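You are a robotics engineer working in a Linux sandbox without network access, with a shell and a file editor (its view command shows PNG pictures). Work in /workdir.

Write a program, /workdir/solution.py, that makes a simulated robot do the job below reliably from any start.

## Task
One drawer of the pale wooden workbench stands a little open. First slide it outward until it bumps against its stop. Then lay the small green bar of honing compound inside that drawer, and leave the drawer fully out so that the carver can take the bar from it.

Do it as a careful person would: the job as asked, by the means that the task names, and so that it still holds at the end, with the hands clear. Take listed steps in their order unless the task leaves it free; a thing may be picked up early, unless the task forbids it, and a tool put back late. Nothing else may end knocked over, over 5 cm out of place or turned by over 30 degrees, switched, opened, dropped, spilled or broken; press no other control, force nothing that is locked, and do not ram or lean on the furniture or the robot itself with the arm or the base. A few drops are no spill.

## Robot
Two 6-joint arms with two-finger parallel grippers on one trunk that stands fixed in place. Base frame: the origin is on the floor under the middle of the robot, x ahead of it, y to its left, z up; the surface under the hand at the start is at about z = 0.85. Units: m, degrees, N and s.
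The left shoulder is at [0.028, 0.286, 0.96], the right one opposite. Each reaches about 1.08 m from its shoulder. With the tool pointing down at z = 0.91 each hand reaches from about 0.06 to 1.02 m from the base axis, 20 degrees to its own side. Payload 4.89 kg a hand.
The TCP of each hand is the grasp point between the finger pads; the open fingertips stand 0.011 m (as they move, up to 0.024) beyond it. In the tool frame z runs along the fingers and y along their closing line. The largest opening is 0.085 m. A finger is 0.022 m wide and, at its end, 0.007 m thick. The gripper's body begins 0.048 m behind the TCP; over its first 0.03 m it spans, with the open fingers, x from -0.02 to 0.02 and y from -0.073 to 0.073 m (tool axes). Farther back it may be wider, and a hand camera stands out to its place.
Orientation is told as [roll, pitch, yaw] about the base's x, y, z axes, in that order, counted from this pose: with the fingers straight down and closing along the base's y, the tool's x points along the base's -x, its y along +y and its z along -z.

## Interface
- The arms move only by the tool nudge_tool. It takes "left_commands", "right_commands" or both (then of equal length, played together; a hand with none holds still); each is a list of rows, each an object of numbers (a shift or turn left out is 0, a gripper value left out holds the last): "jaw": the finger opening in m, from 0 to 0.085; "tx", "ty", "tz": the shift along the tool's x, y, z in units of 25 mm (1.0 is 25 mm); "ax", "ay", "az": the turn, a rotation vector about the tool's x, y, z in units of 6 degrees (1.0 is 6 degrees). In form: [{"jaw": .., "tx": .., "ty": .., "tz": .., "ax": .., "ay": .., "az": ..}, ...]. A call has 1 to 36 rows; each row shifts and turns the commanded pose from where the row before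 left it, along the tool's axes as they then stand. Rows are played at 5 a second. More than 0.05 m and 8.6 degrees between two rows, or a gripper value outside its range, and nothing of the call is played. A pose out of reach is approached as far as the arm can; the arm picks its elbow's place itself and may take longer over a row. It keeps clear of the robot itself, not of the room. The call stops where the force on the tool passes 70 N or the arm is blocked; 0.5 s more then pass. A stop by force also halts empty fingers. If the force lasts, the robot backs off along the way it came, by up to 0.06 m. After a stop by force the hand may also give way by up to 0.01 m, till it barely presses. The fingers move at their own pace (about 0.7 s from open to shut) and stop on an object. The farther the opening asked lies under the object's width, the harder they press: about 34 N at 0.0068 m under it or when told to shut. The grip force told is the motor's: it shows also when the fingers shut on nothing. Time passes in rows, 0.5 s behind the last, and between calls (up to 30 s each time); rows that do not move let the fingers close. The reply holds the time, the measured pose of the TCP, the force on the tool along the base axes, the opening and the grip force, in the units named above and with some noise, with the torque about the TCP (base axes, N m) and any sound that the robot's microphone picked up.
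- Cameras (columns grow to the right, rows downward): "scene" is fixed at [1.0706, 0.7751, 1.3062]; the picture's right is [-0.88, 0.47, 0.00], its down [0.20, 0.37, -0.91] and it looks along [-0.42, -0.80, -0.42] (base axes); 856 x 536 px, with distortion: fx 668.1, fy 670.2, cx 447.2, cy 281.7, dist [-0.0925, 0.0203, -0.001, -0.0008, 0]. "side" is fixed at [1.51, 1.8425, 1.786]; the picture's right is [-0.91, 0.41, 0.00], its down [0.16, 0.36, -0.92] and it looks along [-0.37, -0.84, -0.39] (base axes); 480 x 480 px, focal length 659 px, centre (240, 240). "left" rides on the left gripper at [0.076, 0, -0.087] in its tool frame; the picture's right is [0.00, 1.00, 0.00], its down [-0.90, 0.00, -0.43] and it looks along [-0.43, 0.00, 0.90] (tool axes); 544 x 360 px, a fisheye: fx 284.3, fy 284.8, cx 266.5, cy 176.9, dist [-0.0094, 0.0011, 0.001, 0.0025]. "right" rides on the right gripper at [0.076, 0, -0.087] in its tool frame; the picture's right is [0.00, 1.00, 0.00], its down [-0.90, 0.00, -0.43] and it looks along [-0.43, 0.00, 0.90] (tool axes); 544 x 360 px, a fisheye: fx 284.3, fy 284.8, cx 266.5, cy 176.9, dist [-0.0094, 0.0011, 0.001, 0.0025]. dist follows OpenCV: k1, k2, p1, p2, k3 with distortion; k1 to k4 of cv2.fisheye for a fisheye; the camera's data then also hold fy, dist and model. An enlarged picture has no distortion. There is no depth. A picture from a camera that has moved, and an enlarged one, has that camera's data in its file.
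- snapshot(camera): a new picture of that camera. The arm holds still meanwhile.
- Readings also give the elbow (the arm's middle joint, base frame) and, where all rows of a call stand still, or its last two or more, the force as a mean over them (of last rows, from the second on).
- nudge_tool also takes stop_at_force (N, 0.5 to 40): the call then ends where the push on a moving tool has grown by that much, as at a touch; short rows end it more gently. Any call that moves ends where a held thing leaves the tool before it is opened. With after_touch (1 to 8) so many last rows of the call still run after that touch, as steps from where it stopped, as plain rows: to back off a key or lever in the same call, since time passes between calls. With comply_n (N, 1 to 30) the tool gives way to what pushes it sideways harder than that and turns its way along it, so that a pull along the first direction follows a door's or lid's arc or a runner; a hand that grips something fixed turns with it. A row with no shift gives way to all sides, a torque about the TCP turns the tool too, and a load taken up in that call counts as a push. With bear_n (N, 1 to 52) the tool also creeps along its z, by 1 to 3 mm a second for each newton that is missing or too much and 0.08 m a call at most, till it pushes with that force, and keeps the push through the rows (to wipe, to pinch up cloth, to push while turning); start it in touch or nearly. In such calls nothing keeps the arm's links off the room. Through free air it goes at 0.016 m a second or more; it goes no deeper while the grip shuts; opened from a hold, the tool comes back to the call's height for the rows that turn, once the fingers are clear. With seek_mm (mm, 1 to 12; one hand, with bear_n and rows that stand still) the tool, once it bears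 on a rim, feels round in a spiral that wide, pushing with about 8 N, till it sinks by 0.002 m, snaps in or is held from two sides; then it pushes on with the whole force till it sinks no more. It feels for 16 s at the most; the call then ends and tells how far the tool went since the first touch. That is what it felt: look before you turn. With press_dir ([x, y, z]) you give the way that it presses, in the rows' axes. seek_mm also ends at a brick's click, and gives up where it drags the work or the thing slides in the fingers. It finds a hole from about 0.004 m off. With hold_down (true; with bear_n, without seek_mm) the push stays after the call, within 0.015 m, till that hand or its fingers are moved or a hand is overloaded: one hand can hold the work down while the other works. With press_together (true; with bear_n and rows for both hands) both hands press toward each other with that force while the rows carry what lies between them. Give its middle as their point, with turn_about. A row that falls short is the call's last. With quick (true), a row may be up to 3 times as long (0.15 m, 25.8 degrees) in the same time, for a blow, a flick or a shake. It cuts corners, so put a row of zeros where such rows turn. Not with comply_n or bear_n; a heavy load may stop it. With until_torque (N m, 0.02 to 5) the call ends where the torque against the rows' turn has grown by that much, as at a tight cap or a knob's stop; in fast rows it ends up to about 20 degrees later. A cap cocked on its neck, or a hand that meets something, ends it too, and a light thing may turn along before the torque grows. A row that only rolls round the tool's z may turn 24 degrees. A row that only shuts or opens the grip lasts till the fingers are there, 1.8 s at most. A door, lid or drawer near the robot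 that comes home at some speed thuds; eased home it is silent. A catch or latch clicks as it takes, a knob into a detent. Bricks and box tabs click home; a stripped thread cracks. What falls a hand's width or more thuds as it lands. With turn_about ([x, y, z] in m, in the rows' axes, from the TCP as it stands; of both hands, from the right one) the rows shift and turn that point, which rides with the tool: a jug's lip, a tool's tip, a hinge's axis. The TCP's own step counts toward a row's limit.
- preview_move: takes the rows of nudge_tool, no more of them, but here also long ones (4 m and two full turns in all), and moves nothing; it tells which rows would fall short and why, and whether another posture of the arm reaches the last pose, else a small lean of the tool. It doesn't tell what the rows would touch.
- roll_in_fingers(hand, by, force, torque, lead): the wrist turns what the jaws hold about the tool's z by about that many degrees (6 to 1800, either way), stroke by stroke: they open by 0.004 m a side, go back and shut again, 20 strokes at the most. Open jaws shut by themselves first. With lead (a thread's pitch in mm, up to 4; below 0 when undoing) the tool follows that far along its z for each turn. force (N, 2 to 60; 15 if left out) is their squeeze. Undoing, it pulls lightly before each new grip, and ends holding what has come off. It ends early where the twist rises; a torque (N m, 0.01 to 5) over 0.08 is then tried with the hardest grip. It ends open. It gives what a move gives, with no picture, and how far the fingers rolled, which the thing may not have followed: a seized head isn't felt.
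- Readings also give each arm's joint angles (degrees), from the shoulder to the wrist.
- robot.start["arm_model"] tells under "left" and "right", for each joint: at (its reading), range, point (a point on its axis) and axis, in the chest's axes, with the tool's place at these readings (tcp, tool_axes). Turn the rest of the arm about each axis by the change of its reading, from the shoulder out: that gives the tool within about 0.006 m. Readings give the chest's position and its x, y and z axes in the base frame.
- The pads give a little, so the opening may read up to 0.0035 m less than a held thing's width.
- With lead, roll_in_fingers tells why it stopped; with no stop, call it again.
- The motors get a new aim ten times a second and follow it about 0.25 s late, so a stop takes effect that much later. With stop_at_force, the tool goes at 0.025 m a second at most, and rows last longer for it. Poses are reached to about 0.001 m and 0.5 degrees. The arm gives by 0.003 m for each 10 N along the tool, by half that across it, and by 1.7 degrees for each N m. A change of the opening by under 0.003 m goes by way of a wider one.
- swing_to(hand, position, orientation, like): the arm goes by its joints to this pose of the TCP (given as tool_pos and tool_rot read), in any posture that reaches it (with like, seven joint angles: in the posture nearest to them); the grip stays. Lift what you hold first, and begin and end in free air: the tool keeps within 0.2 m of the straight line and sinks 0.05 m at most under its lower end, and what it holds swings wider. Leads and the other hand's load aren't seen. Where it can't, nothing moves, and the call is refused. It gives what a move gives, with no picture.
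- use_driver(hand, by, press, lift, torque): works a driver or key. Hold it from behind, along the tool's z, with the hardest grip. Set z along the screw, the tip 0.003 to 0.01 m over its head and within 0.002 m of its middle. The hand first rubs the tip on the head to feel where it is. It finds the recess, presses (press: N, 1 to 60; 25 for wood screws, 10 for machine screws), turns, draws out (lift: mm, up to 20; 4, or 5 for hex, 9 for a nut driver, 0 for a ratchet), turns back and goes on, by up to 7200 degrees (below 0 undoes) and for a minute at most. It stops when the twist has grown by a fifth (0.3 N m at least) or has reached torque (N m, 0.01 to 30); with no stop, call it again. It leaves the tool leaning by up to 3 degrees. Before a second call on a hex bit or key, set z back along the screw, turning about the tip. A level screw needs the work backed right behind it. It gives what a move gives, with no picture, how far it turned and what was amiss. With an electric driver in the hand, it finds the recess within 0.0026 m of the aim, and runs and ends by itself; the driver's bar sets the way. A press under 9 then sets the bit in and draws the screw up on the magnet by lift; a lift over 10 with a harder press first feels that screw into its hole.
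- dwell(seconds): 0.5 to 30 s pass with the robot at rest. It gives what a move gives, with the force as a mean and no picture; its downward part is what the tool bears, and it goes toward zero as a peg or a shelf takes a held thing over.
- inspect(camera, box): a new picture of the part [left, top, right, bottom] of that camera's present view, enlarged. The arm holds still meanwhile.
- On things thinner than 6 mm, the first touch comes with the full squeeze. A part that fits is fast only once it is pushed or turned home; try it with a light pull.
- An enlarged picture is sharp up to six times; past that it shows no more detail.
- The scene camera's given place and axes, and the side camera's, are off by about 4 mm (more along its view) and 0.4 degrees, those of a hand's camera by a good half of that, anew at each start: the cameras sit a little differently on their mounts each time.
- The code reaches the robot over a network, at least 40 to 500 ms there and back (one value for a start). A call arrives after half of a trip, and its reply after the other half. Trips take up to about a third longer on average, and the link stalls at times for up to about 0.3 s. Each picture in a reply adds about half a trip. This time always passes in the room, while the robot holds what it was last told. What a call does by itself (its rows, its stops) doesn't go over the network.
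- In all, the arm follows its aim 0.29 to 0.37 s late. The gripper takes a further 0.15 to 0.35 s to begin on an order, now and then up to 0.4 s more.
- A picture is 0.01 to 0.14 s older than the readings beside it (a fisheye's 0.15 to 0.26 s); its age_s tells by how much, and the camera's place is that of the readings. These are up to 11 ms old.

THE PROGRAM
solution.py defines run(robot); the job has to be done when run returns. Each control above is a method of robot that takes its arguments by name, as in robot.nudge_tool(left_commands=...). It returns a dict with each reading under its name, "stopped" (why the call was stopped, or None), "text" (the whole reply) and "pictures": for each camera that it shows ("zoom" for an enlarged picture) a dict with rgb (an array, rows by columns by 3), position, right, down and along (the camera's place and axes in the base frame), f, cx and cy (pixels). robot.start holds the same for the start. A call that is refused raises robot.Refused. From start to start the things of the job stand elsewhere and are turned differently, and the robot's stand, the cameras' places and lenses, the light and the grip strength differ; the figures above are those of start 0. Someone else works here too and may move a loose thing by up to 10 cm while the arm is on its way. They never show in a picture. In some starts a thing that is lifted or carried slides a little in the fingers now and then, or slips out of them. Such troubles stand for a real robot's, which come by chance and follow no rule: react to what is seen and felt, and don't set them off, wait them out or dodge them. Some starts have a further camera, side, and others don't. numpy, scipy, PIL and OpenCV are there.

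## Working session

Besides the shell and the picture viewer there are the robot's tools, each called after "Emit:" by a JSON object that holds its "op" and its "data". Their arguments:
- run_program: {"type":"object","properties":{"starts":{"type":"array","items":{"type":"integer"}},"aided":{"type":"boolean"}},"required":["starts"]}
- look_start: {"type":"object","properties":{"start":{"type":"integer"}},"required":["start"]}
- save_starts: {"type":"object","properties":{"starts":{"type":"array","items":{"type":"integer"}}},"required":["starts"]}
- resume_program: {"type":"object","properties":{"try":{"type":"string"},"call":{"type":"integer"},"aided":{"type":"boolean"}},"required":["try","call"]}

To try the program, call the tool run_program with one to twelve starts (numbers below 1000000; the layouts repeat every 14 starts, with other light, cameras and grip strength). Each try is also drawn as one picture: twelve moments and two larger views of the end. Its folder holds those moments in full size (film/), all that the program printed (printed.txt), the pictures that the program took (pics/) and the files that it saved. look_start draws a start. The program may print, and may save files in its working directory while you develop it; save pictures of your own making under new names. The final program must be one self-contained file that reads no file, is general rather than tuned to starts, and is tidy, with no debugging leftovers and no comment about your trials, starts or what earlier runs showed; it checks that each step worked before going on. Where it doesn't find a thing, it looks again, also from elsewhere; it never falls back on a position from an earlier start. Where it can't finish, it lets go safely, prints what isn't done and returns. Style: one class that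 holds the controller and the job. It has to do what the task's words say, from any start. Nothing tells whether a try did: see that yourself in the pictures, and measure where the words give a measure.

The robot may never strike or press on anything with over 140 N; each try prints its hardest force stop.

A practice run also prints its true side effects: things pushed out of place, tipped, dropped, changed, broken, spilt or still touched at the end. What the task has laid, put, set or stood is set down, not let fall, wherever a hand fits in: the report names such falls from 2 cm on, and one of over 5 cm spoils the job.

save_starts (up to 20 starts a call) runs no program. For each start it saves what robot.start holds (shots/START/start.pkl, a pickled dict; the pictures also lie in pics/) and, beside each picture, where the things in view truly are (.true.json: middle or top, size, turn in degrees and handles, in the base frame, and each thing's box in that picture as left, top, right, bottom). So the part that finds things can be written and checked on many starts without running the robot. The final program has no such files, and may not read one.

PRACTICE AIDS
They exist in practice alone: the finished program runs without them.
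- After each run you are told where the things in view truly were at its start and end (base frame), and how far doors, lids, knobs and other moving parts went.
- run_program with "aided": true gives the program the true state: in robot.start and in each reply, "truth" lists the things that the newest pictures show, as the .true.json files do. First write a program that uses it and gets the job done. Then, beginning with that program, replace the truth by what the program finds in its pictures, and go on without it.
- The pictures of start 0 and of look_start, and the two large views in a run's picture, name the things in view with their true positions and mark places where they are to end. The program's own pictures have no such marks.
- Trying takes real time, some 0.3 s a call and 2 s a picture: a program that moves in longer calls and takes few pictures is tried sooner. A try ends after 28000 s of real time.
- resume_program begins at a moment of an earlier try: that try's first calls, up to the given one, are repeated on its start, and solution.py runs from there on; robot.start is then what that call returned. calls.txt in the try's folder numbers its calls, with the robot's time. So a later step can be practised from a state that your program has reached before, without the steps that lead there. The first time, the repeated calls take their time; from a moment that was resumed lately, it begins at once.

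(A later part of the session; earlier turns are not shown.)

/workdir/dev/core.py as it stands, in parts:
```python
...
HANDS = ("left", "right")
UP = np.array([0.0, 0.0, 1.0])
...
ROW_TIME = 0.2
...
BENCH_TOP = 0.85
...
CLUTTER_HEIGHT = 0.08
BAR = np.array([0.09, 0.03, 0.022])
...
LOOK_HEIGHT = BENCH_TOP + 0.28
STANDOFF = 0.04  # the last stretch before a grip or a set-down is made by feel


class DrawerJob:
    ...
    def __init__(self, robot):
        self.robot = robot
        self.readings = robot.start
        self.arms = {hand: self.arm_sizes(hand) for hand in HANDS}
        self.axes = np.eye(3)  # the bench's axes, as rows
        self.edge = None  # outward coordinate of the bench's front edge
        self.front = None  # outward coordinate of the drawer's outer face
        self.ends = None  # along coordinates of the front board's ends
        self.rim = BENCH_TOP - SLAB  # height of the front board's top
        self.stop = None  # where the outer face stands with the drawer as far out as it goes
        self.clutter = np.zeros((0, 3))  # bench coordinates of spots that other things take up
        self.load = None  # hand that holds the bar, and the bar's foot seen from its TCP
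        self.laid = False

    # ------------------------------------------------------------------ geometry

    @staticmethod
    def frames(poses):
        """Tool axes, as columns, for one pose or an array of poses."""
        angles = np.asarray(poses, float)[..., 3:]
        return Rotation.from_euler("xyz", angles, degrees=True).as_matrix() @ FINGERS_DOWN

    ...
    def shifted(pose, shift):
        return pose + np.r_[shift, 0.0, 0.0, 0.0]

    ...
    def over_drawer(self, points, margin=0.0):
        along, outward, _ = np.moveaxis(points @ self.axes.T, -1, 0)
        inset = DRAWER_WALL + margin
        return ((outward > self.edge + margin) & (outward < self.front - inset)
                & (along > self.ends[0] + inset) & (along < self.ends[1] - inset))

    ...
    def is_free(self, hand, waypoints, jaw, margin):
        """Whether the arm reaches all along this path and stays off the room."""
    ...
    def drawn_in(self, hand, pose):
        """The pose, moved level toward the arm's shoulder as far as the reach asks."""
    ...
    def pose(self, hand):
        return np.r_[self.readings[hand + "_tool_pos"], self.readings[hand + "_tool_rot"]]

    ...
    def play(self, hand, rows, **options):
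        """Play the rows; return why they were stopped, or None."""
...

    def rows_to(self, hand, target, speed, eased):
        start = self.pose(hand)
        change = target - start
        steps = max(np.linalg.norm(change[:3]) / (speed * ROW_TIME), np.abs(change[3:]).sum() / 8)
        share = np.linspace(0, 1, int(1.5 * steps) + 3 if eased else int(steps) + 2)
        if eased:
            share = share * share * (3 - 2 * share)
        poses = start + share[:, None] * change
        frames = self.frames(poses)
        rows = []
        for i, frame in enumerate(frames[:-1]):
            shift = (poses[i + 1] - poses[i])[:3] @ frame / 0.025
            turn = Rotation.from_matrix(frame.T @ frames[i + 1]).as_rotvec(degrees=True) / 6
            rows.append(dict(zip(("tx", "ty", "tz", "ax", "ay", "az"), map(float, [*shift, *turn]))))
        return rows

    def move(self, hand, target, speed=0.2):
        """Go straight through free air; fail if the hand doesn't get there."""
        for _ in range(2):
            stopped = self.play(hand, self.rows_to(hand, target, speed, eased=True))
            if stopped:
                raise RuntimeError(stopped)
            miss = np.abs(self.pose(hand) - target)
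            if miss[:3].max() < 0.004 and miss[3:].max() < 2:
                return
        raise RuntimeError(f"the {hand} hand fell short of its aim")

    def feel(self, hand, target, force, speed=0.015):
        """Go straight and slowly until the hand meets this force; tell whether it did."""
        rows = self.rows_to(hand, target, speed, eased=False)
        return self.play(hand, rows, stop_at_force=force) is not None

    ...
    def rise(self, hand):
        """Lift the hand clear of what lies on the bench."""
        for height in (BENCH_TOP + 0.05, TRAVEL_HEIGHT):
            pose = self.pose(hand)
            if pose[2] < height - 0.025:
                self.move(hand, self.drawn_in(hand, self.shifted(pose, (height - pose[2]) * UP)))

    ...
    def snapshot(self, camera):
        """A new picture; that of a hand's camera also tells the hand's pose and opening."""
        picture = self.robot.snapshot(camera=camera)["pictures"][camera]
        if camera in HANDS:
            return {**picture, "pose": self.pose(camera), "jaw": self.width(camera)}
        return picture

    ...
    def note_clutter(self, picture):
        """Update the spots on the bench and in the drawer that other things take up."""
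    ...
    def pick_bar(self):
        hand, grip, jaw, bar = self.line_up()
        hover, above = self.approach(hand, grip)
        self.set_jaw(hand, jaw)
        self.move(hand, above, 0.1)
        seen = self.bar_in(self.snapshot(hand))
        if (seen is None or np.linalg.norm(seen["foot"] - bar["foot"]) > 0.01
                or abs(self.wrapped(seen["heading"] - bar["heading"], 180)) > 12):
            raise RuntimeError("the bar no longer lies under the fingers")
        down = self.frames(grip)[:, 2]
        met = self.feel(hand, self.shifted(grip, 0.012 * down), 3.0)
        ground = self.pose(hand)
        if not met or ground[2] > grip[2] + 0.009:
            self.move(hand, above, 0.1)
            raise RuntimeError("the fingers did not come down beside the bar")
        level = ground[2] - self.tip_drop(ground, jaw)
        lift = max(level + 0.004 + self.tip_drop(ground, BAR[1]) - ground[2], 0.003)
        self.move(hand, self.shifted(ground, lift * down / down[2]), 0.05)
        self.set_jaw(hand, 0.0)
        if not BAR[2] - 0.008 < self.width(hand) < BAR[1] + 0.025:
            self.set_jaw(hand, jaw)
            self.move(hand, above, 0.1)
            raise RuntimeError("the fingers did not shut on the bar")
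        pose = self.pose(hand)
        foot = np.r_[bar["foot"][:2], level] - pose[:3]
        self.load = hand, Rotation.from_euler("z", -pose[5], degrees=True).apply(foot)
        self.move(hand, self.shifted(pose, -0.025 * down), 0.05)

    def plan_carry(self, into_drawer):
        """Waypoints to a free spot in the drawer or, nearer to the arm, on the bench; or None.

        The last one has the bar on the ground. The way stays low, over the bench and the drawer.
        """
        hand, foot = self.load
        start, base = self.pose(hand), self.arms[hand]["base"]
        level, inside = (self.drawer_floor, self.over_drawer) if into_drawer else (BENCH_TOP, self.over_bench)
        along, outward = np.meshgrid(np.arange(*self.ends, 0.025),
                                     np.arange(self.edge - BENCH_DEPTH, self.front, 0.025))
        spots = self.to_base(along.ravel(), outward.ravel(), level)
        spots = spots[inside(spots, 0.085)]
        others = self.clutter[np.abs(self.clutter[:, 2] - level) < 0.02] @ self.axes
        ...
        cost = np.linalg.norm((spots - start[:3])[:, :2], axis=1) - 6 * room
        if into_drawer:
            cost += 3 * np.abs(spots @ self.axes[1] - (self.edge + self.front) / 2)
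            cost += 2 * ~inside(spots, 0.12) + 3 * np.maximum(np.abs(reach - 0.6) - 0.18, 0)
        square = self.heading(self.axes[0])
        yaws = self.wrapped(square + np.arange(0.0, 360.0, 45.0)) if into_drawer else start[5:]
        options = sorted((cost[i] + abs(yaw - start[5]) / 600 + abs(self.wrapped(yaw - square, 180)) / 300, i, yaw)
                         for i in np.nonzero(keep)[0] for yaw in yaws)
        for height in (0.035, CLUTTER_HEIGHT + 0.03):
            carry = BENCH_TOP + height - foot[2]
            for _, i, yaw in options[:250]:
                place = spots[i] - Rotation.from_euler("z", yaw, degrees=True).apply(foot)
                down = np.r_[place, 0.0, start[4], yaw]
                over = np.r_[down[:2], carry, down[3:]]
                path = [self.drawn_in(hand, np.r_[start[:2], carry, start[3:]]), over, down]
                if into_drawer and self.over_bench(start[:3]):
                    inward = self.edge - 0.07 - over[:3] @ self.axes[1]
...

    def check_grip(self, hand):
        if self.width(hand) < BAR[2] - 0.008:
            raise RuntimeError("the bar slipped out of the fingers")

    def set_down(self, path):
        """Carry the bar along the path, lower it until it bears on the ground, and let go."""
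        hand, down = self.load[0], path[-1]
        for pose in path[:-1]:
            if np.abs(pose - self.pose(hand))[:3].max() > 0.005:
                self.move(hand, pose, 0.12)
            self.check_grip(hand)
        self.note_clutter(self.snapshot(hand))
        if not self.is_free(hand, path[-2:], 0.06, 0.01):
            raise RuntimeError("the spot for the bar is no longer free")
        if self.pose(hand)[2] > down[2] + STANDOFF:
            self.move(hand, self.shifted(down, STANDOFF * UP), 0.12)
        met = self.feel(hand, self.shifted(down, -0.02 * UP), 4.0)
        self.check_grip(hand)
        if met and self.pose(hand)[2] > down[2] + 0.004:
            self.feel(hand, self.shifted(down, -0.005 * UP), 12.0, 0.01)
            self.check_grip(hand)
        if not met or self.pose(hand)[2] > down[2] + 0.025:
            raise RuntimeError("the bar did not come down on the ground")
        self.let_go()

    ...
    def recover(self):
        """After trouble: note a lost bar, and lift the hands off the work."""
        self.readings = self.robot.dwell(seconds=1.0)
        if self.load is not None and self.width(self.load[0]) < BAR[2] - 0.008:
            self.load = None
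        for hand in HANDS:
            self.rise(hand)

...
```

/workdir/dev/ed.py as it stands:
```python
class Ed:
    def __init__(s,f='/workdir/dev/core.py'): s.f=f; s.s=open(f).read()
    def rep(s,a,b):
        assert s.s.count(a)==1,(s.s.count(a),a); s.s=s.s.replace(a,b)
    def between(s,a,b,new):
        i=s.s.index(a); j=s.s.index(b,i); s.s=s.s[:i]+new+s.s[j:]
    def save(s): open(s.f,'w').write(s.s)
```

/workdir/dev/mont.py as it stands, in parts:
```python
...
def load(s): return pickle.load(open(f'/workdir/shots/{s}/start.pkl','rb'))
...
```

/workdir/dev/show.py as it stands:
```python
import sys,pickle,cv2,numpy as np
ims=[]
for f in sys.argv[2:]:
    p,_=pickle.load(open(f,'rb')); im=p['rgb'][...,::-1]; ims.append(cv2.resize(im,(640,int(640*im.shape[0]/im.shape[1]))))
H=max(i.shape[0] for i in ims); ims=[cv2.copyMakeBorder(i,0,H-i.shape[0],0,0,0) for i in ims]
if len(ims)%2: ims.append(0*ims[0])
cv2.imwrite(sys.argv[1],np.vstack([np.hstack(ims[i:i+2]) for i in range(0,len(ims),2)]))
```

```bash
cd /workdir; tail -42 runs/011_start4/log.txt | cut -c1-230
```

```text
  t 135.2 right 1  [0.5946, 0.0774, 0.9107, 0.0, 0.0, -0.1] w 0.0 F [-0.1, -0.2, -0.2]  
STEP attempt False
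  t 138.5 right 5  [0.5976, 0.0794, 0.999, 0.0, 0.0, -0.1] w 0.0 F [-0.3, -0.3, 0.2]  
STEP recover True
snap 13 scene
bar_in (pic) -> {foot:[0.5848, 0.0514, 0.6895], heading:176.4484, misfit:0.0032} cpu 0.0
plan_grip ({foot:[0.5848, 0.0514, 0.6895], heading:176.4484, misfit:0.0032}) -> (right, [0.5848, 0.0514, 0.7071, 0.0, 0.0, -3.5516], 0.0640) cpu 0.1
  t 141.1 right 8  [0.5826, 0.0495, 0.8183, -0.4, -0.1, -3.1] w 0.0 F [0.3, 0.4, 0.2]  
  t 143.3 right 3  [0.5825, 0.0495, 0.8182, -0.4, -0.1, -3.6] w 0.0855 F [-0.7, -0.5, 0.6]  
snap 14 right
clutter 13 [-0.0114, 0.0813, 0.6895] [0.0268, 0.1182, 0.6895]
bar_in (pic) -> {foot:[0.5944, 0.0637, 0.6895], heading:174.3610, misfit:0.0010} cpu 0.0
plan_grip ({foot:[0.5944, 0.0637, 0.6895], heading:174.3610, misfit:0.0010}) -> (right, [0.5944, 0.0637, 0.7071, 0.0, 0.0, -5.639], 0.0640) cpu 0.1
  t 145.5 right 3  [0.5825, 0.0495, 0.8182, -0.4, -0.1, -3.6] w 0.0645 F [-0.5, 0.8, 0.7]  
  t 147.7 right 7  [0.5929, 0.0646, 0.7448, 0.4, -0.1, -5.4] w 0.0645 F [-0.9, -0.6, 0.7]  
snap 15 right
bar_in (pic) -> {foot:[0.5946, 0.064, 0.6895], heading:174.7222, misfit:0.0007} cpu 0.0
  t 151.5 right 17 {'stop_at_force': 3.0} [0.5963, 0.0638, 0.7088, -0.1, 0.0, -5.4] w 0.0645 F [0.9, -0.4, 0.3] TOUCH 
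  t 152.8 right 3  [0.5959, 0.0629, 0.7193, -0.2, 0.0, -5.4] w 0.0645 F [-0.3, -0.6, -0.1]  
  t 155.0 right 3  [0.5959, 0.063, 0.7194, -0.1, 0.0, -5.5] w 0.0301 F [-0.2, 0.2, 0.3]  
  t 156.7 right 5  [0.5975, 0.0631, 0.7444, -0.2, 0.0, -5.5] w 0.0301 F [-0.7, 0.7, -1.2]  
plan_carry () -> ([0.5975, 0.0631, 0.9133, -0.2, 0.0, -5.5], [0.5968, 0.0891, 0.9133, 0.0, 0.0, 0.1367], [0.5968, 0.0891, 0.7178, 0.0, 0.0, 0.1367]) cpu 0.0
  t 159.9 right 12  [0.5958, 0.0625, 0.9112, -0.1, 0.0, -5.5] w 0.0301 F [0.0, 0.5, -1.6]  
  t 161.2 right 3  [0.5965, 0.0896, 0.9136, -0.2, 0.1, -0.1] w 0.0301 F [1.3, 0.2, -0.8]  
snap 16 right
clutter 13 [-0.0114, 0.0813, 0.6895] [0.0268, 0.1182, 0.6895]
  t 164.3 right 11  [0.5969, 0.0896, 0.7589, 0.2, 0.0, -0.1] w 0.0301 F [-0.5, -0.1, -1.0]  
  t 168.0 right 21 {'stop_at_force': 4.0} [0.5977, 0.0894, 0.7193, 0.1, 0.0, 0.4] w 0.0301 F [1.2, -0.4, 0.6] TOUCH 
  t 169.9 right 3  [0.5976, 0.0894, 0.7193, 0.1, 0.0, 0.4] w 0.0604 F [0.5, 1.1, 0.3]  
  t 171.5 right 4  [0.5972, 0.0908, 0.7503, 0.2, 0.0, 0.4] w 0.0604 F [-0.6, 0.8, -0.5]  
  t 173.6 right 7  [0.5985, 0.0907, 0.9009, 0.2, 0.0, 0.4] w 0.0604 F [-0.2, -0.2, -0.5]  
  t 175.4 right 5  [0.5983, 0.0914, 0.9991, 0.2, 0.0, 0.4] w 0.0604 F [-0.5, -0.7, 0.0]  
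  t 179.5 right 17  [0.4007, -0.2884, 0.9998, 0.0, 0.0, 0.1] w 0.0604 F [0.5, -0.7, 0.1]  
  t 185.7 left 27  [0.7769, 0.0947, 1.0296, 0.1, 11.8, -89.7] w 0.0001 F [-0.1, -0.4, -0.5]  
snap 17 left
front_in (pic, 0.4000) -> ([-0.0033, 1.0, 0.0], [[0.4189, 0.2496, 0.7945], [1.1469, 0.2519, 0.7945]]) cpu 0.5
clutter 8 [-0.0312, 0.0813, 0.6895] [-0.0014, 0.1057, 0.6895]
bar_in (pic) -> {foot:[0.5977, 0.0873, 0.6895], heading:179.3190, misfit:0.0023} cpu 0.0
STEP attempt True
STEP unload True
  t 192.5 left 27  [0.4181, 0.5063, 1.0007, 0.1, 0.0, 34.8] w 0.0001 F [-0.2, -0.6, 0.6]  
STEP withdraw True
```

View /workdir/runs/011_start4/film.png

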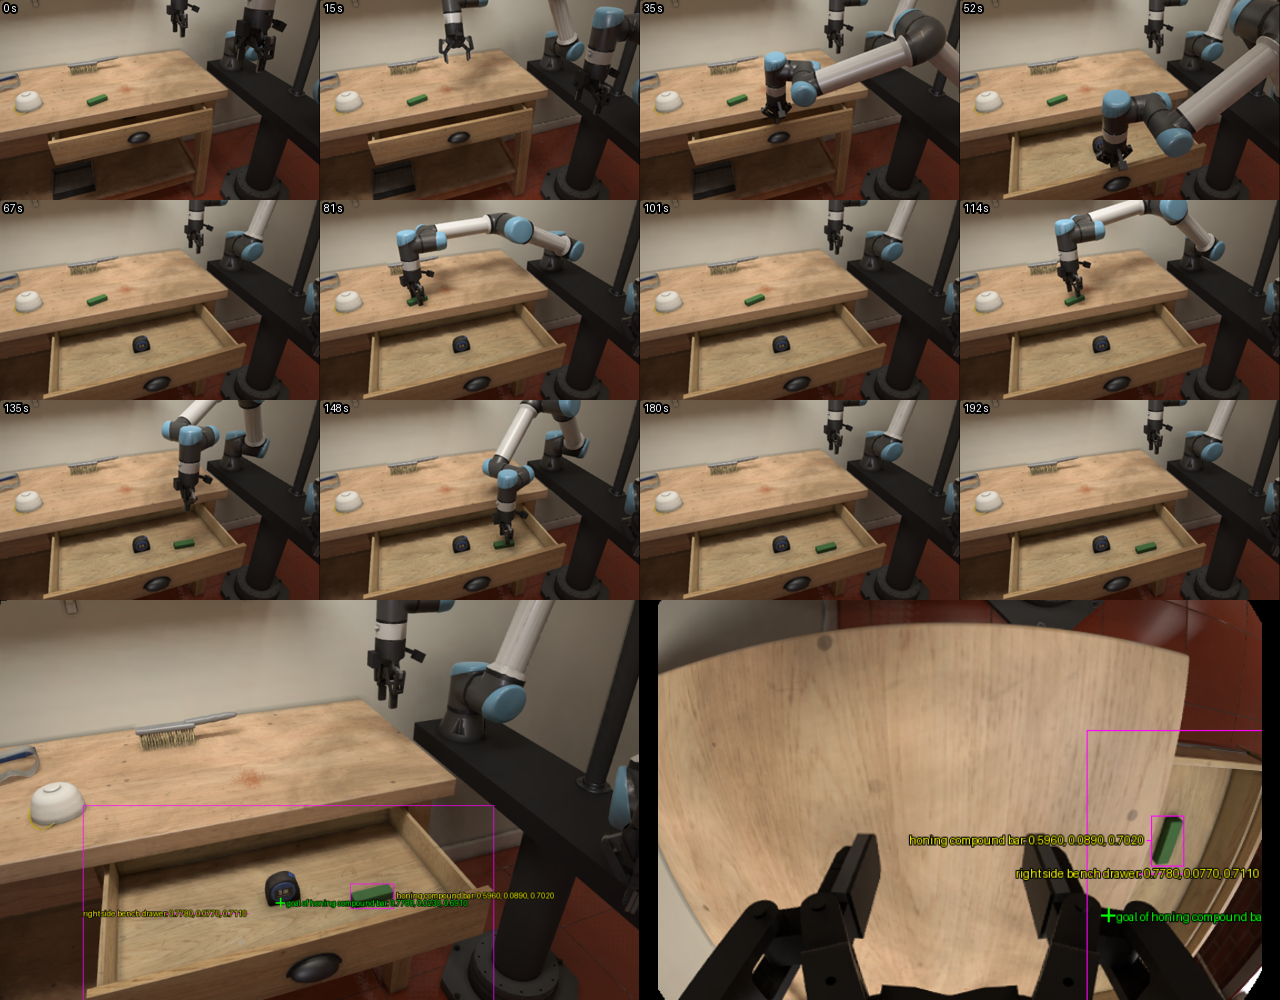

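```bash
cd /workdir; cat > dev/sl.py <<'EOF'
import glob,re,sys,ast,numpy as np
for d in sorted(sum((glob.glob(f'runs/{k}_*') for k in sys.argv[1:]),[])):
    L=open(d+'/log.txt').read().split('\n'); out=[]; plan=None
    for l in L:
        if l.startswith('plan_carry') and 'None' not in l: plan=ast.literal_eval(l.split('-> ')[1].split(' cpu')[0])[-1]
        if plan and "'stop_at_force': 4.0" in l:
            p=ast.literal_eval(re.search(r'\[[-0-9., ]+\]',l).group(0)); out.append(round(1e3*(p[2]-plan[2]),1)); plan=None
    print(d.split('start')[1],out,end='; ')
EOF
python dev/sl.py 006 007 009 010; grep -h "" runs/0{06,07,09,10}*/log.txt | grep -o "\[['\"].*" | sed 's/[0-9.]\+/N/g' | sort | uniq -c | sort -rn | head
```

```text
1 [1.5]; 11 [0.5]; 12 [0.7]; 13 [0.0, 0.8]; 2 [0.5]; 3 [0.3]; 7 [0.6, 0.8]; 10 [0.6]; 17 [1.0]; 4 [1.4]; 5 [1.2]; 6 [0.7]; 8 [0.3]; 9 [0.8]; 100 [2.6]; 101 [0.8]; 102 [0.4]; 103 [0.4]; 104 [0.6]; 105 [0.0, 5.1]; 106 [8.0]; 107 [0.5]; 108 [1.0]; 109 [0.2]; 110 [1.0]; 111 [-0.1, 0.7]; 5000 [1.1]; 5002 [1.6]; 5003 [0.6]; 5004 [0.7]; 5005 [0.4, 1.0]; 5006 [0.2]; 5007 [2.8]; 5008 [1.1]; 5009 [0.8]; 5010 [8.4]; 5011 [4.0, 5.2]; 5012 [0.7]; 
```

```bash
cd /workdir; for s in 009_start106 010_start5010 010_start5011; do echo $s; grep -A12 plan_carry runs/$s/log.txt | cut -c1-170; done; f(){ n=$(grep -A6 plan_carry runs/$1/log.txt | grep '^snap' | tail -1 | awk '{printf "%02d", $2}'); echo runs/$1/s${n}_right.pkl; }; python dev/show.py dev/a.png $(f 009_start106) $(f 010_start5010) $(f 010_start5011) $(f 009_start105) $(f 009_start103) $(f 010_start5006)
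```

```text
009_start106
plan_carry () -> ([0.8379, -0.3808, 0.9122, -0.3, 0.1, -54.6], [0.4967, -0.1456, 0.9122, 0.0, 0.1, 0.2829], [0.4956, 0.0898, 0.9122, 0.0, 0.1, 0.2829], [0.4956, 0.0898, 0
  t 90.2 right 2  [0.8372, -0.3804, 0.9118, -0.2, 0.0, -54.6] w 0.03 F [0.6, 0.3, -1.7]  
  t 96.4 right 27  [0.4968, -0.1458, 0.9128, 0.2, 0.1, 0.2] w 0.03 F [-0.4, 0.7, -2.2]  
  t 100.4 right 16  [0.4948, 0.0892, 0.912, 0.2, 0.1, 0.2] w 0.03 F [-0.2, 0.5, -0.8]  
snap 10 right
clutter 10 [-0.0395, 0.0961, 0.6901] [0.0305, 0.1061, 0.6901]
  t 103.7 right 11  [0.4965, 0.089, 0.7579, -0.3, -0.1, 0.2] w 0.03 F [0.4, -0.4, -1.4]  
  t 106.9 right 21 {'stop_at_force': 4.0} [0.4957, 0.0901, 0.7254, -0.2, -0.3, 0.2] w 0.03 F [0.3, 0.1, 1.5] TOUCH 
  t 108.5 right 7 {'stop_at_force': 12.0} [0.4959, 0.0902, 0.725, 0.0, -0.2, 0.4] w 0.03 F [0.4, -0.3, -0.5] TOUCH 
  t 110.5 right 3  [0.496, 0.0903, 0.7251, 0.0, 0.6, 0.4] w 0.0599 F [-0.1, 0.6, 0.1]  
  t 112.1 right 4  [0.4963, 0.0889, 0.7548, 0.0, 0.6, 0.4] w 0.0599 F [0.2, -0.3, -0.7]  
  t 114.3 right 7  [0.4937, 0.0887, 0.8996, 0.0, 0.5, 0.4] w 0.0599 F [0.7, -0.2, 0.2]  
  t 116.0 right 5  [0.496, 0.0882, 1.0004, 0.0, 0.6, 0.4] w 0.0599 F [0.0, -0.6, 0.2]  
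010_start5010
plan_carry () -> ([0.9577, -0.362, 0.9142, 0.0, -10.0, -70.2], [0.5701, -0.1928, 0.9142, 0.0, -10.0, 0.1709], [0.5694, 0.0427, 0.9142, 0.0, -10.0, 0.1709], [0.5694, 0.042
  t 87.6 right 2  [0.9577, -0.3622, 0.9137, 0.0, -10.0, -70.3] w 0.0299 F [0.0, -1.2, -1.1]  
  t 94.0 right 28  [0.569, -0.1941, 0.9134, -0.1, -10.0, 0.3] w 0.0299 F [-0.2, -0.1, -0.7]  
  t 97.9 right 16  [0.5701, 0.0432, 0.9142, -0.1, -10.0, 0.3] w 0.0299 F [-0.4, -0.3, -1.3]  
snap 9 right
clutter 24 [0.4333, -0.1727, 0.85] [0.4733, -0.1227, 0.85]
clutter 11 [-0.0386, 0.0765, 0.6897] [-0.0086, 0.0965, 0.6897]
  t 101.2 right 11  [0.5696, 0.0428, 0.7588, -0.1, -10.0, 0.3] w 0.0299 F [0.1, 0.6, -0.6]  
  t 104.5 right 20 {'stop_at_force': 4.0} [0.5702, 0.043, 0.7274, -0.1, -10.1, 0.3] w 0.0299 F [0.1, 0.0, 1.1] TOUCH 
  t 106.3 right 7 {'stop_at_force': 12.0} [0.5695, 0.0431, 0.7251, 0.3, -10.6, -0.2] w 0.0299 F [0.9, 0.4, 2.0] TOUCH 
  t 108.3 right 3  [0.5696, 0.0432, 0.7252, 0.0, -10.0, -0.1] w 0.06 F [0.3, 0.7, 0.1]  
  t 109.9 right 4  [0.5689, 0.0423, 0.7551, 0.0, -10.0, -0.1] w 0.0604 F [-0.2, -0.6, -0.4]  
  t 112.1 right 7  [0.569, 0.0425, 0.9008, 0.0, -10.0, -0.1] w 0.0604 F [0.5, 0.6, 1.1]  
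010_start5011
plan_carry () -> ([1.0476, -0.1479, 0.9152, 0.1, -40.0, 26.0], [0.8292, -0.1945, 0.9152, 0.0, -40.0, 26.0], [0.8292, -0.1945, 0.8802, 0.0, -40.0, 26.0]) cpu 0.0
  t 93.0 right 3  [1.0467, -0.1476, 0.9148, 0.1, -40.0, 26.0] w 0.0302 F [0.2, 0.2, -1.6]  
  t 96.9 right 15  [0.8289, -0.1938, 0.9164, 0.2, -39.8, 25.9] w 0.0302 F [-0.2, -1.1, -0.9]  
snap 10 right
clutter 6 [-0.0304, 0.0999, 0.6908] [0.0296, 0.1099, 0.6908]
  t 100.5 right 19 {'stop_at_force': 4.0} [0.8305, -0.1944, 0.8842, 0.1, -39.7, 26.0] w 0.0302 F [-0.2, 0.6, -0.7] TOUCH 
  t 102.4 right 5 {'stop_at_force': 12.0} [0.8295, -0.1944, 0.8842, 0.0, -40.1, 25.6] w 0.0302 F [-0.1, -0.4, 0.4] TOUCH 
  t 104.5 right 3  [0.8295, -0.1944, 0.8843, 0.0, -40.1, 25.6] w 0.0602 F [0.0, -0.2, 0.3]  
  t 106.2 right 4  [0.8298, -0.1944, 0.9148, 0.0, -40.1, 25.6] w 0.0602 F [0.9, 0.2, 0.1]  
  t 108.0 right 5  [0.8281, -0.1948, 1.0006, 0.0, -40.0, 25.6] w 0.0602 F [-0.4, -0.5, 0.9]  
snap 11 scene
bar_in (pic) -> {foot:[0.8478, -0.1937, 0.85], heading:31.4255, misfit:0.0052} cpu 0.1
plan_grip ({foot:[0.8478, -0.1937, 0.85], heading:31.4255, misfit:0.0052}) -> (right, [0.8478, -0.1937, 0.8676, 0.0, 0.0, 31.4255], 0.0640) cpu 0.1
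--
plan_carry () -> ([0.8412, -0.1886, 0.912, 0.4, 0.0, 25.4], [0.594, -0.1466, 0.912, 0.0, 0.0, -0.2374], [0.5949, 0.0884, 0.912, 0.0, 0.0, -0.2374], [0.5949, 0.0884, 0.717
  t 128.8 right 2  [0.8403, -0.1888, 0.912, 0.4, 0.0, 25.4] w 0.0302 F [-0.2, -1.2, -0.8]  
  t 133.1 right 17  [0.5939, -0.1474, 0.9119, 0.0, -0.3, 0.0] w 0.0302 F [-1.0, -0.2, -1.3]  
  t 137.2 right 16  [0.5949, 0.0881, 0.9115, 0.0, -0.2, -0.4] w 0.0302 F [0.2, -1.2, -1.5]  
snap 14 right
clutter 27 [-0.0305, 0.0999, 0.6908] [0.0296, 0.1651, 0.6908]
  t 140.6 right 11  [0.5954, 0.0883, 0.7583, -0.1, -0.1, -0.4] w 0.0302 F [0.6, 0.2, -0.7]  
  t 144.2 right 21 {'stop_at_force': 4.0} [0.5958, 0.0883, 0.723, -0.1, 0.5, -0.4] w 0.0302 F [-0.1, 0.2, -0.1] TOUCH 
  t 146.1 right 6 {'stop_at_force': 12.0} [0.5958, 0.0891, 0.7225, 0.1, 0.5, 0.2] w 0.0302 F [0.5, 0.2, 0.0] TOUCH 
  t 148.2 right 3  [0.5957, 0.0891, 0.7226, 0.2, 0.0, 0.2] w 0.0602 F [-0.4, 0.1, 0.8]  
  t 149.8 right 4  [0.5955, 0.0887, 0.7516, 0.2, 0.0, 0.2] w 0.0602 F [0.8, -0.5, -0.7]  
  t 152.2 right 7  [0.5945, 0.0898, 0.9008, 0.2, 0.0, 0.2] w 0.0602 F [0.0, 0.3, -0.2]  
  t 154.0 right 5  [0.5938, 0.0866, 0.9992, 0.2, 0.0, 0.2] w 0.0602 F [0.4, -0.2, 0.2]  
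```

View /workdir/dev/a.png

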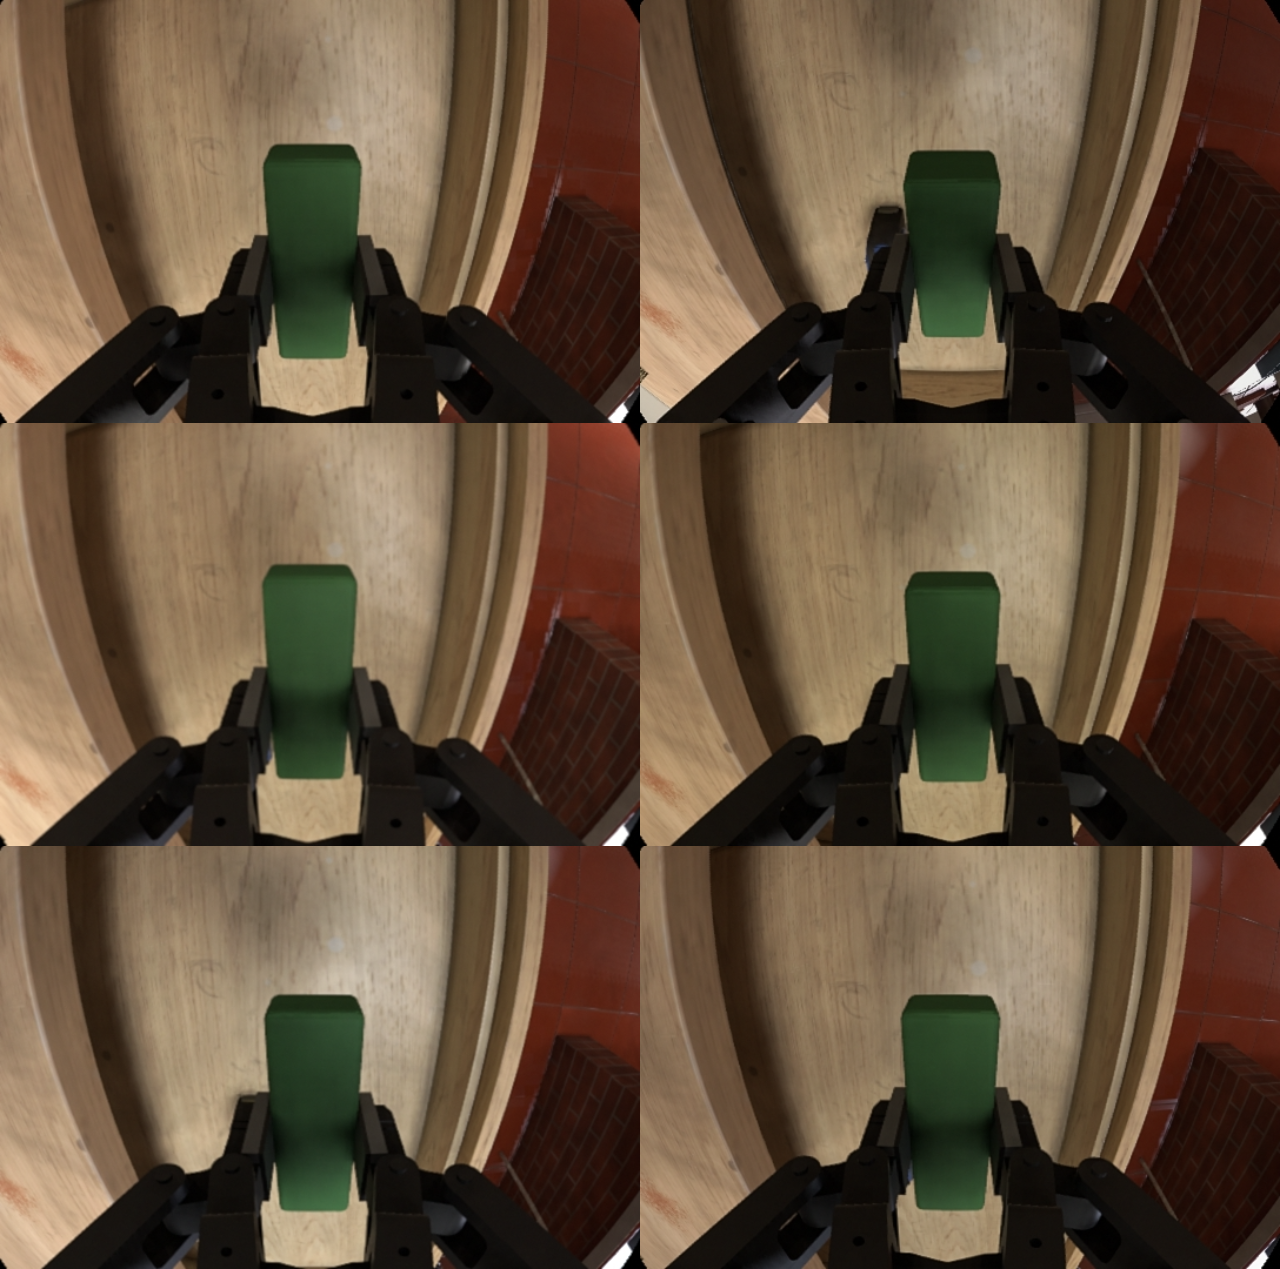

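```bash
cd /workdir/dev; cat > e2.py <<'EOF'
from ed import Ed
e=Ed()
e.rep('''STANDOFF = 0.04  # the last stretch before a grip or a set-down is made by feel
''','''STANDOFF = 0.04  # the last stretch before a grip is made by feel
CARRY_HEIGHT = 0.035  # of the bar over the ground; from there it is lowered by feel
''')
e.between('''    def rows_to(self, hand, target, speed, eased):''','''        frames = self.frames(poses)
        rows = []''','''    def rows_through(self, hand, waypoints, speed, eased):
        """Rows that take the hand in straight lines through the waypoints."""
        corners = np.array([self.pose(hand), *waypoints])
        legs = np.abs(np.diff(corners, axis=0))
        steps = np.maximum(np.linalg.norm(legs[:, :3], axis=1) / (speed * ROW_TIME), legs[:, 3:].sum(1) / 8)
        marks = np.r_[0.0, np.cumsum(steps)]
        share = np.linspace(0, 1, int(1.5 * marks[-1]) + 3 if eased else int(marks[-1]) + 2)
        if eased:
            share = share * share * (3 - 2 * share)
        poses = np.transpose([np.interp(share * marks[-1], marks, column) for column in corners.T])
''')
e.between('''    def move(self, hand, target, speed=0.2):''','''            if stopped:''','''    def move(self, hand, target, speed=0.2, via=()):
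        """Go through free air; fail if the hand doesn't get there."""
        for waypoints in ([*via, target], [target]):
            stopped = self.play(hand, self.rows_through(hand, waypoints, speed, eased=True))
''')
e.rep("rows = self.rows_to(hand, target, speed, eased=False)","rows = self.rows_through(hand, [target], speed, eased=False)")
e.rep("lift = max(level + 0.004 +","lift = max(level + 0.003 +")
e.rep('''        The last one has the bar on the ground. The way stays low, over the bench and the drawer.
''','''        The way stays low, over the bench and the drawer. The spot is in view from the second
        waypoint, and the last one has the bar on the ground.
''')
e.between('''        for height in (0.035, CLUTTER_HEIGHT + 0.03):''','''    def check_grip(self, hand):''','''        ground = level if self.over_drawer(start[:3]) and start[2] < BENCH_TOP else BENCH_TOP
        for height in (CARRY_HEIGHT, CLUTTER_HEIGHT + CARRY_HEIGHT):
            carry = ground + height - foot[2]
            lifted = self.drawn_in(hand, np.r_[start[:2], carry, start[3:]])
            for _, i, yaw in options[:250]:
                place = spots[i] - Rotation.from_euler("z", yaw, degrees=True).apply(foot)
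                down = np.r_[place, 0.0, start[4], yaw]
                way = [np.r_[down[:2], carry, down[3:]]]
                if ground > level:
                    brink = self.shifted(way[0], (self.edge - spots[i] @ self.axes[1]) * self.axes[1])
                    way = [self.drawn_in(hand, self.shifted(brink, out * self.axes[1])) for out in (-0.07, 0.06)]
                path = [lifted, *way, self.shifted(down, CARRY_HEIGHT * UP), down]
                if (self.is_free(hand, path[:-1], BAR[1], 0.025)
                        and self.is_free(hand, [self.shifted(down, 0.15 * UP), down], 0.06, 0.025)):
                    return path
        return None

''')
e.between('''        for pose in path[:-1]:
            if np.abs(pose''','''        met = self.feel(hand, self.shifted(down, -0.02 * UP), 4.0)''','''        self.move(hand, path[0], 0.12)
        self.move(hand, path[1], 0.15)
        self.check_grip(hand)
        self.note_clutter(self.snapshot(hand))
        if not self.is_free(hand, path[1:], 0.06, 0.005):
            raise RuntimeError("the spot for the bar is no longer free")
        self.move(hand, path[-2], 0.15, via=path[2:-2])
''')
e.rep('''        """After trouble: note a lost bar, and lift the hands off the work."""''','''        """After trouble: note a lost bar, and lift the empty hands off the work."""''')
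e.rep('''            self.load = None
        for hand in HANDS:
            self.rise(hand)
''','''            self.load = None
        for hand in HANDS:
            if self.load is None or hand != self.load[0]:
                self.rise(hand)
''')
e.save()
EOF
python e2.py; sed -i 's/^MOVE,SLIPS=.*/MOVE,SLIPS=False,2/' fault.py; cat core.py dbg.py fault.py > ../solution.py; python -c "import core"; sed -n '/def plan_carry/,/def stow_bar/p' core.py
```

```text
    def plan_carry(self, into_drawer):
        """Waypoints to a free spot in the drawer or, nearer to the arm, on the bench; or None.

        The way stays low, over the bench and the drawer. The spot is in view from the second
        waypoint, and the last one has the bar on the ground.
        """
        hand, foot = self.load
        start, base = self.pose(hand), self.arms[hand]["base"]
        level, inside = (self.drawer_floor, self.over_drawer) if into_drawer else (BENCH_TOP, self.over_bench)
        along, outward = np.meshgrid(np.arange(*self.ends, 0.025),
                                     np.arange(self.edge - BENCH_DEPTH, self.front, 0.025))
        spots = self.to_base(along.ravel(), outward.ravel(), level)
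        spots = spots[inside(spots, 0.085)]
        others = self.clutter[np.abs(self.clutter[:, 2] - level) < 0.02] @ self.axes
        room = np.linalg.norm(spots[:, None] - others, axis=-1).min(1, initial=0.14)
        reach = np.linalg.norm((spots - base)[:, :2], axis=1)
        keep = (room > 0.075) & (reach < (0.9 if into_drawer else 0.82))
        cost = np.linalg.norm((spots - start[:3])[:, :2], axis=1) - 6 * room
        if into_drawer:
            cost += 3 * np.abs(spots @ self.axes[1] - (self.edge + self.front) / 2)
            cost += 2 * ~inside(spots, 0.12) + 3 * np.maximum(np.abs(reach - 0.6) - 0.18, 0)
        square = self.heading(self.axes[0])
        yaws = self.wrapped(square + np.arange(0.0, 360.0, 45.0)) if into_drawer else start[5:]
        options = sorted((cost[i] + abs(yaw - start[5]) / 600 + abs(self.wrapped(yaw - square, 180)) / 300, i, yaw)
                         for i in np.nonzero(keep)[0] for yaw in yaws)
        ground = level if self.over_drawer(start[:3]) and start[2] < BENCH_TOP else BENCH_TOP
        for height in (CARRY_HEIGHT, CLUTTER_HEIGHT + CARRY_HEIGHT):
            carry = ground + height - foot[2]
            lifted = self.drawn_in(hand, np.r_[start[:2], carry, start[3:]])
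            for _, i, yaw in options[:250]:
                place = spots[i] - Rotation.from_euler("z", yaw, degrees=True).apply(foot)
                down = np.r_[place, 0.0, start[4], yaw]
                way = [np.r_[down[:2], carry, down[3:]]]
                if ground > level:
                    brink = self.shifted(way[0], (self.edge - spots[i] @ self.axes[1]) * self.axes[1])
                    way = [self.drawn_in(hand, self.shifted(brink, out * self.axes[1])) for out in (-0.07, 0.06)]
                path = [lifted, *way, self.shifted(down, CARRY_HEIGHT * UP), down]
                if (self.is_free(hand, path[:-1], BAR[1], 0.025)
                        and self.is_free(hand, [self.shifted(down, 0.15 * UP), down], 0.06, 0.025)):
                    return path
        return None

    def check_grip(self, hand):
        if self.width(hand) < BAR[2] - 0.008:
            raise RuntimeError("the bar slipped out of the fingers")

    def set_down(self, path):
        """Carry the bar along the path, lower it until it bears on the ground, and let go."""
        hand, down = self.load[0], path[-1]
        self.move(hand, path[0], 0.12)
        self.move(hand, path[1], 0.15)
        self.check_grip(hand)
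        self.note_clutter(self.snapshot(hand))
        if not self.is_free(hand, path[1:], 0.06, 0.005):
            raise RuntimeError("the spot for the bar is no longer free")
        self.move(hand, path[-2], 0.15, via=path[2:-2])
        met = self.feel(hand, self.shifted(down, -0.02 * UP), 4.0)
        self.check_grip(hand)
        if met and self.pose(hand)[2] > down[2] + 0.004:
            self.feel(hand, self.shifted(down, -0.005 * UP), 12.0, 0.01)
            self.check_grip(hand)
        if not met or self.pose(hand)[2] > down[2] + 0.025:
            raise RuntimeError("the bar did not come down on the ground")
        self.let_go()

    def let_go(self):
        hand, self.load = self.load[0], None
        self.set_jaw(hand, 0.06)
        self.move(hand, self.drawn_in(hand, self.shifted(self.pose(hand), 0.03 * UP)), 0.08)
        self.rise(hand)

    def stow_bar(self):
```

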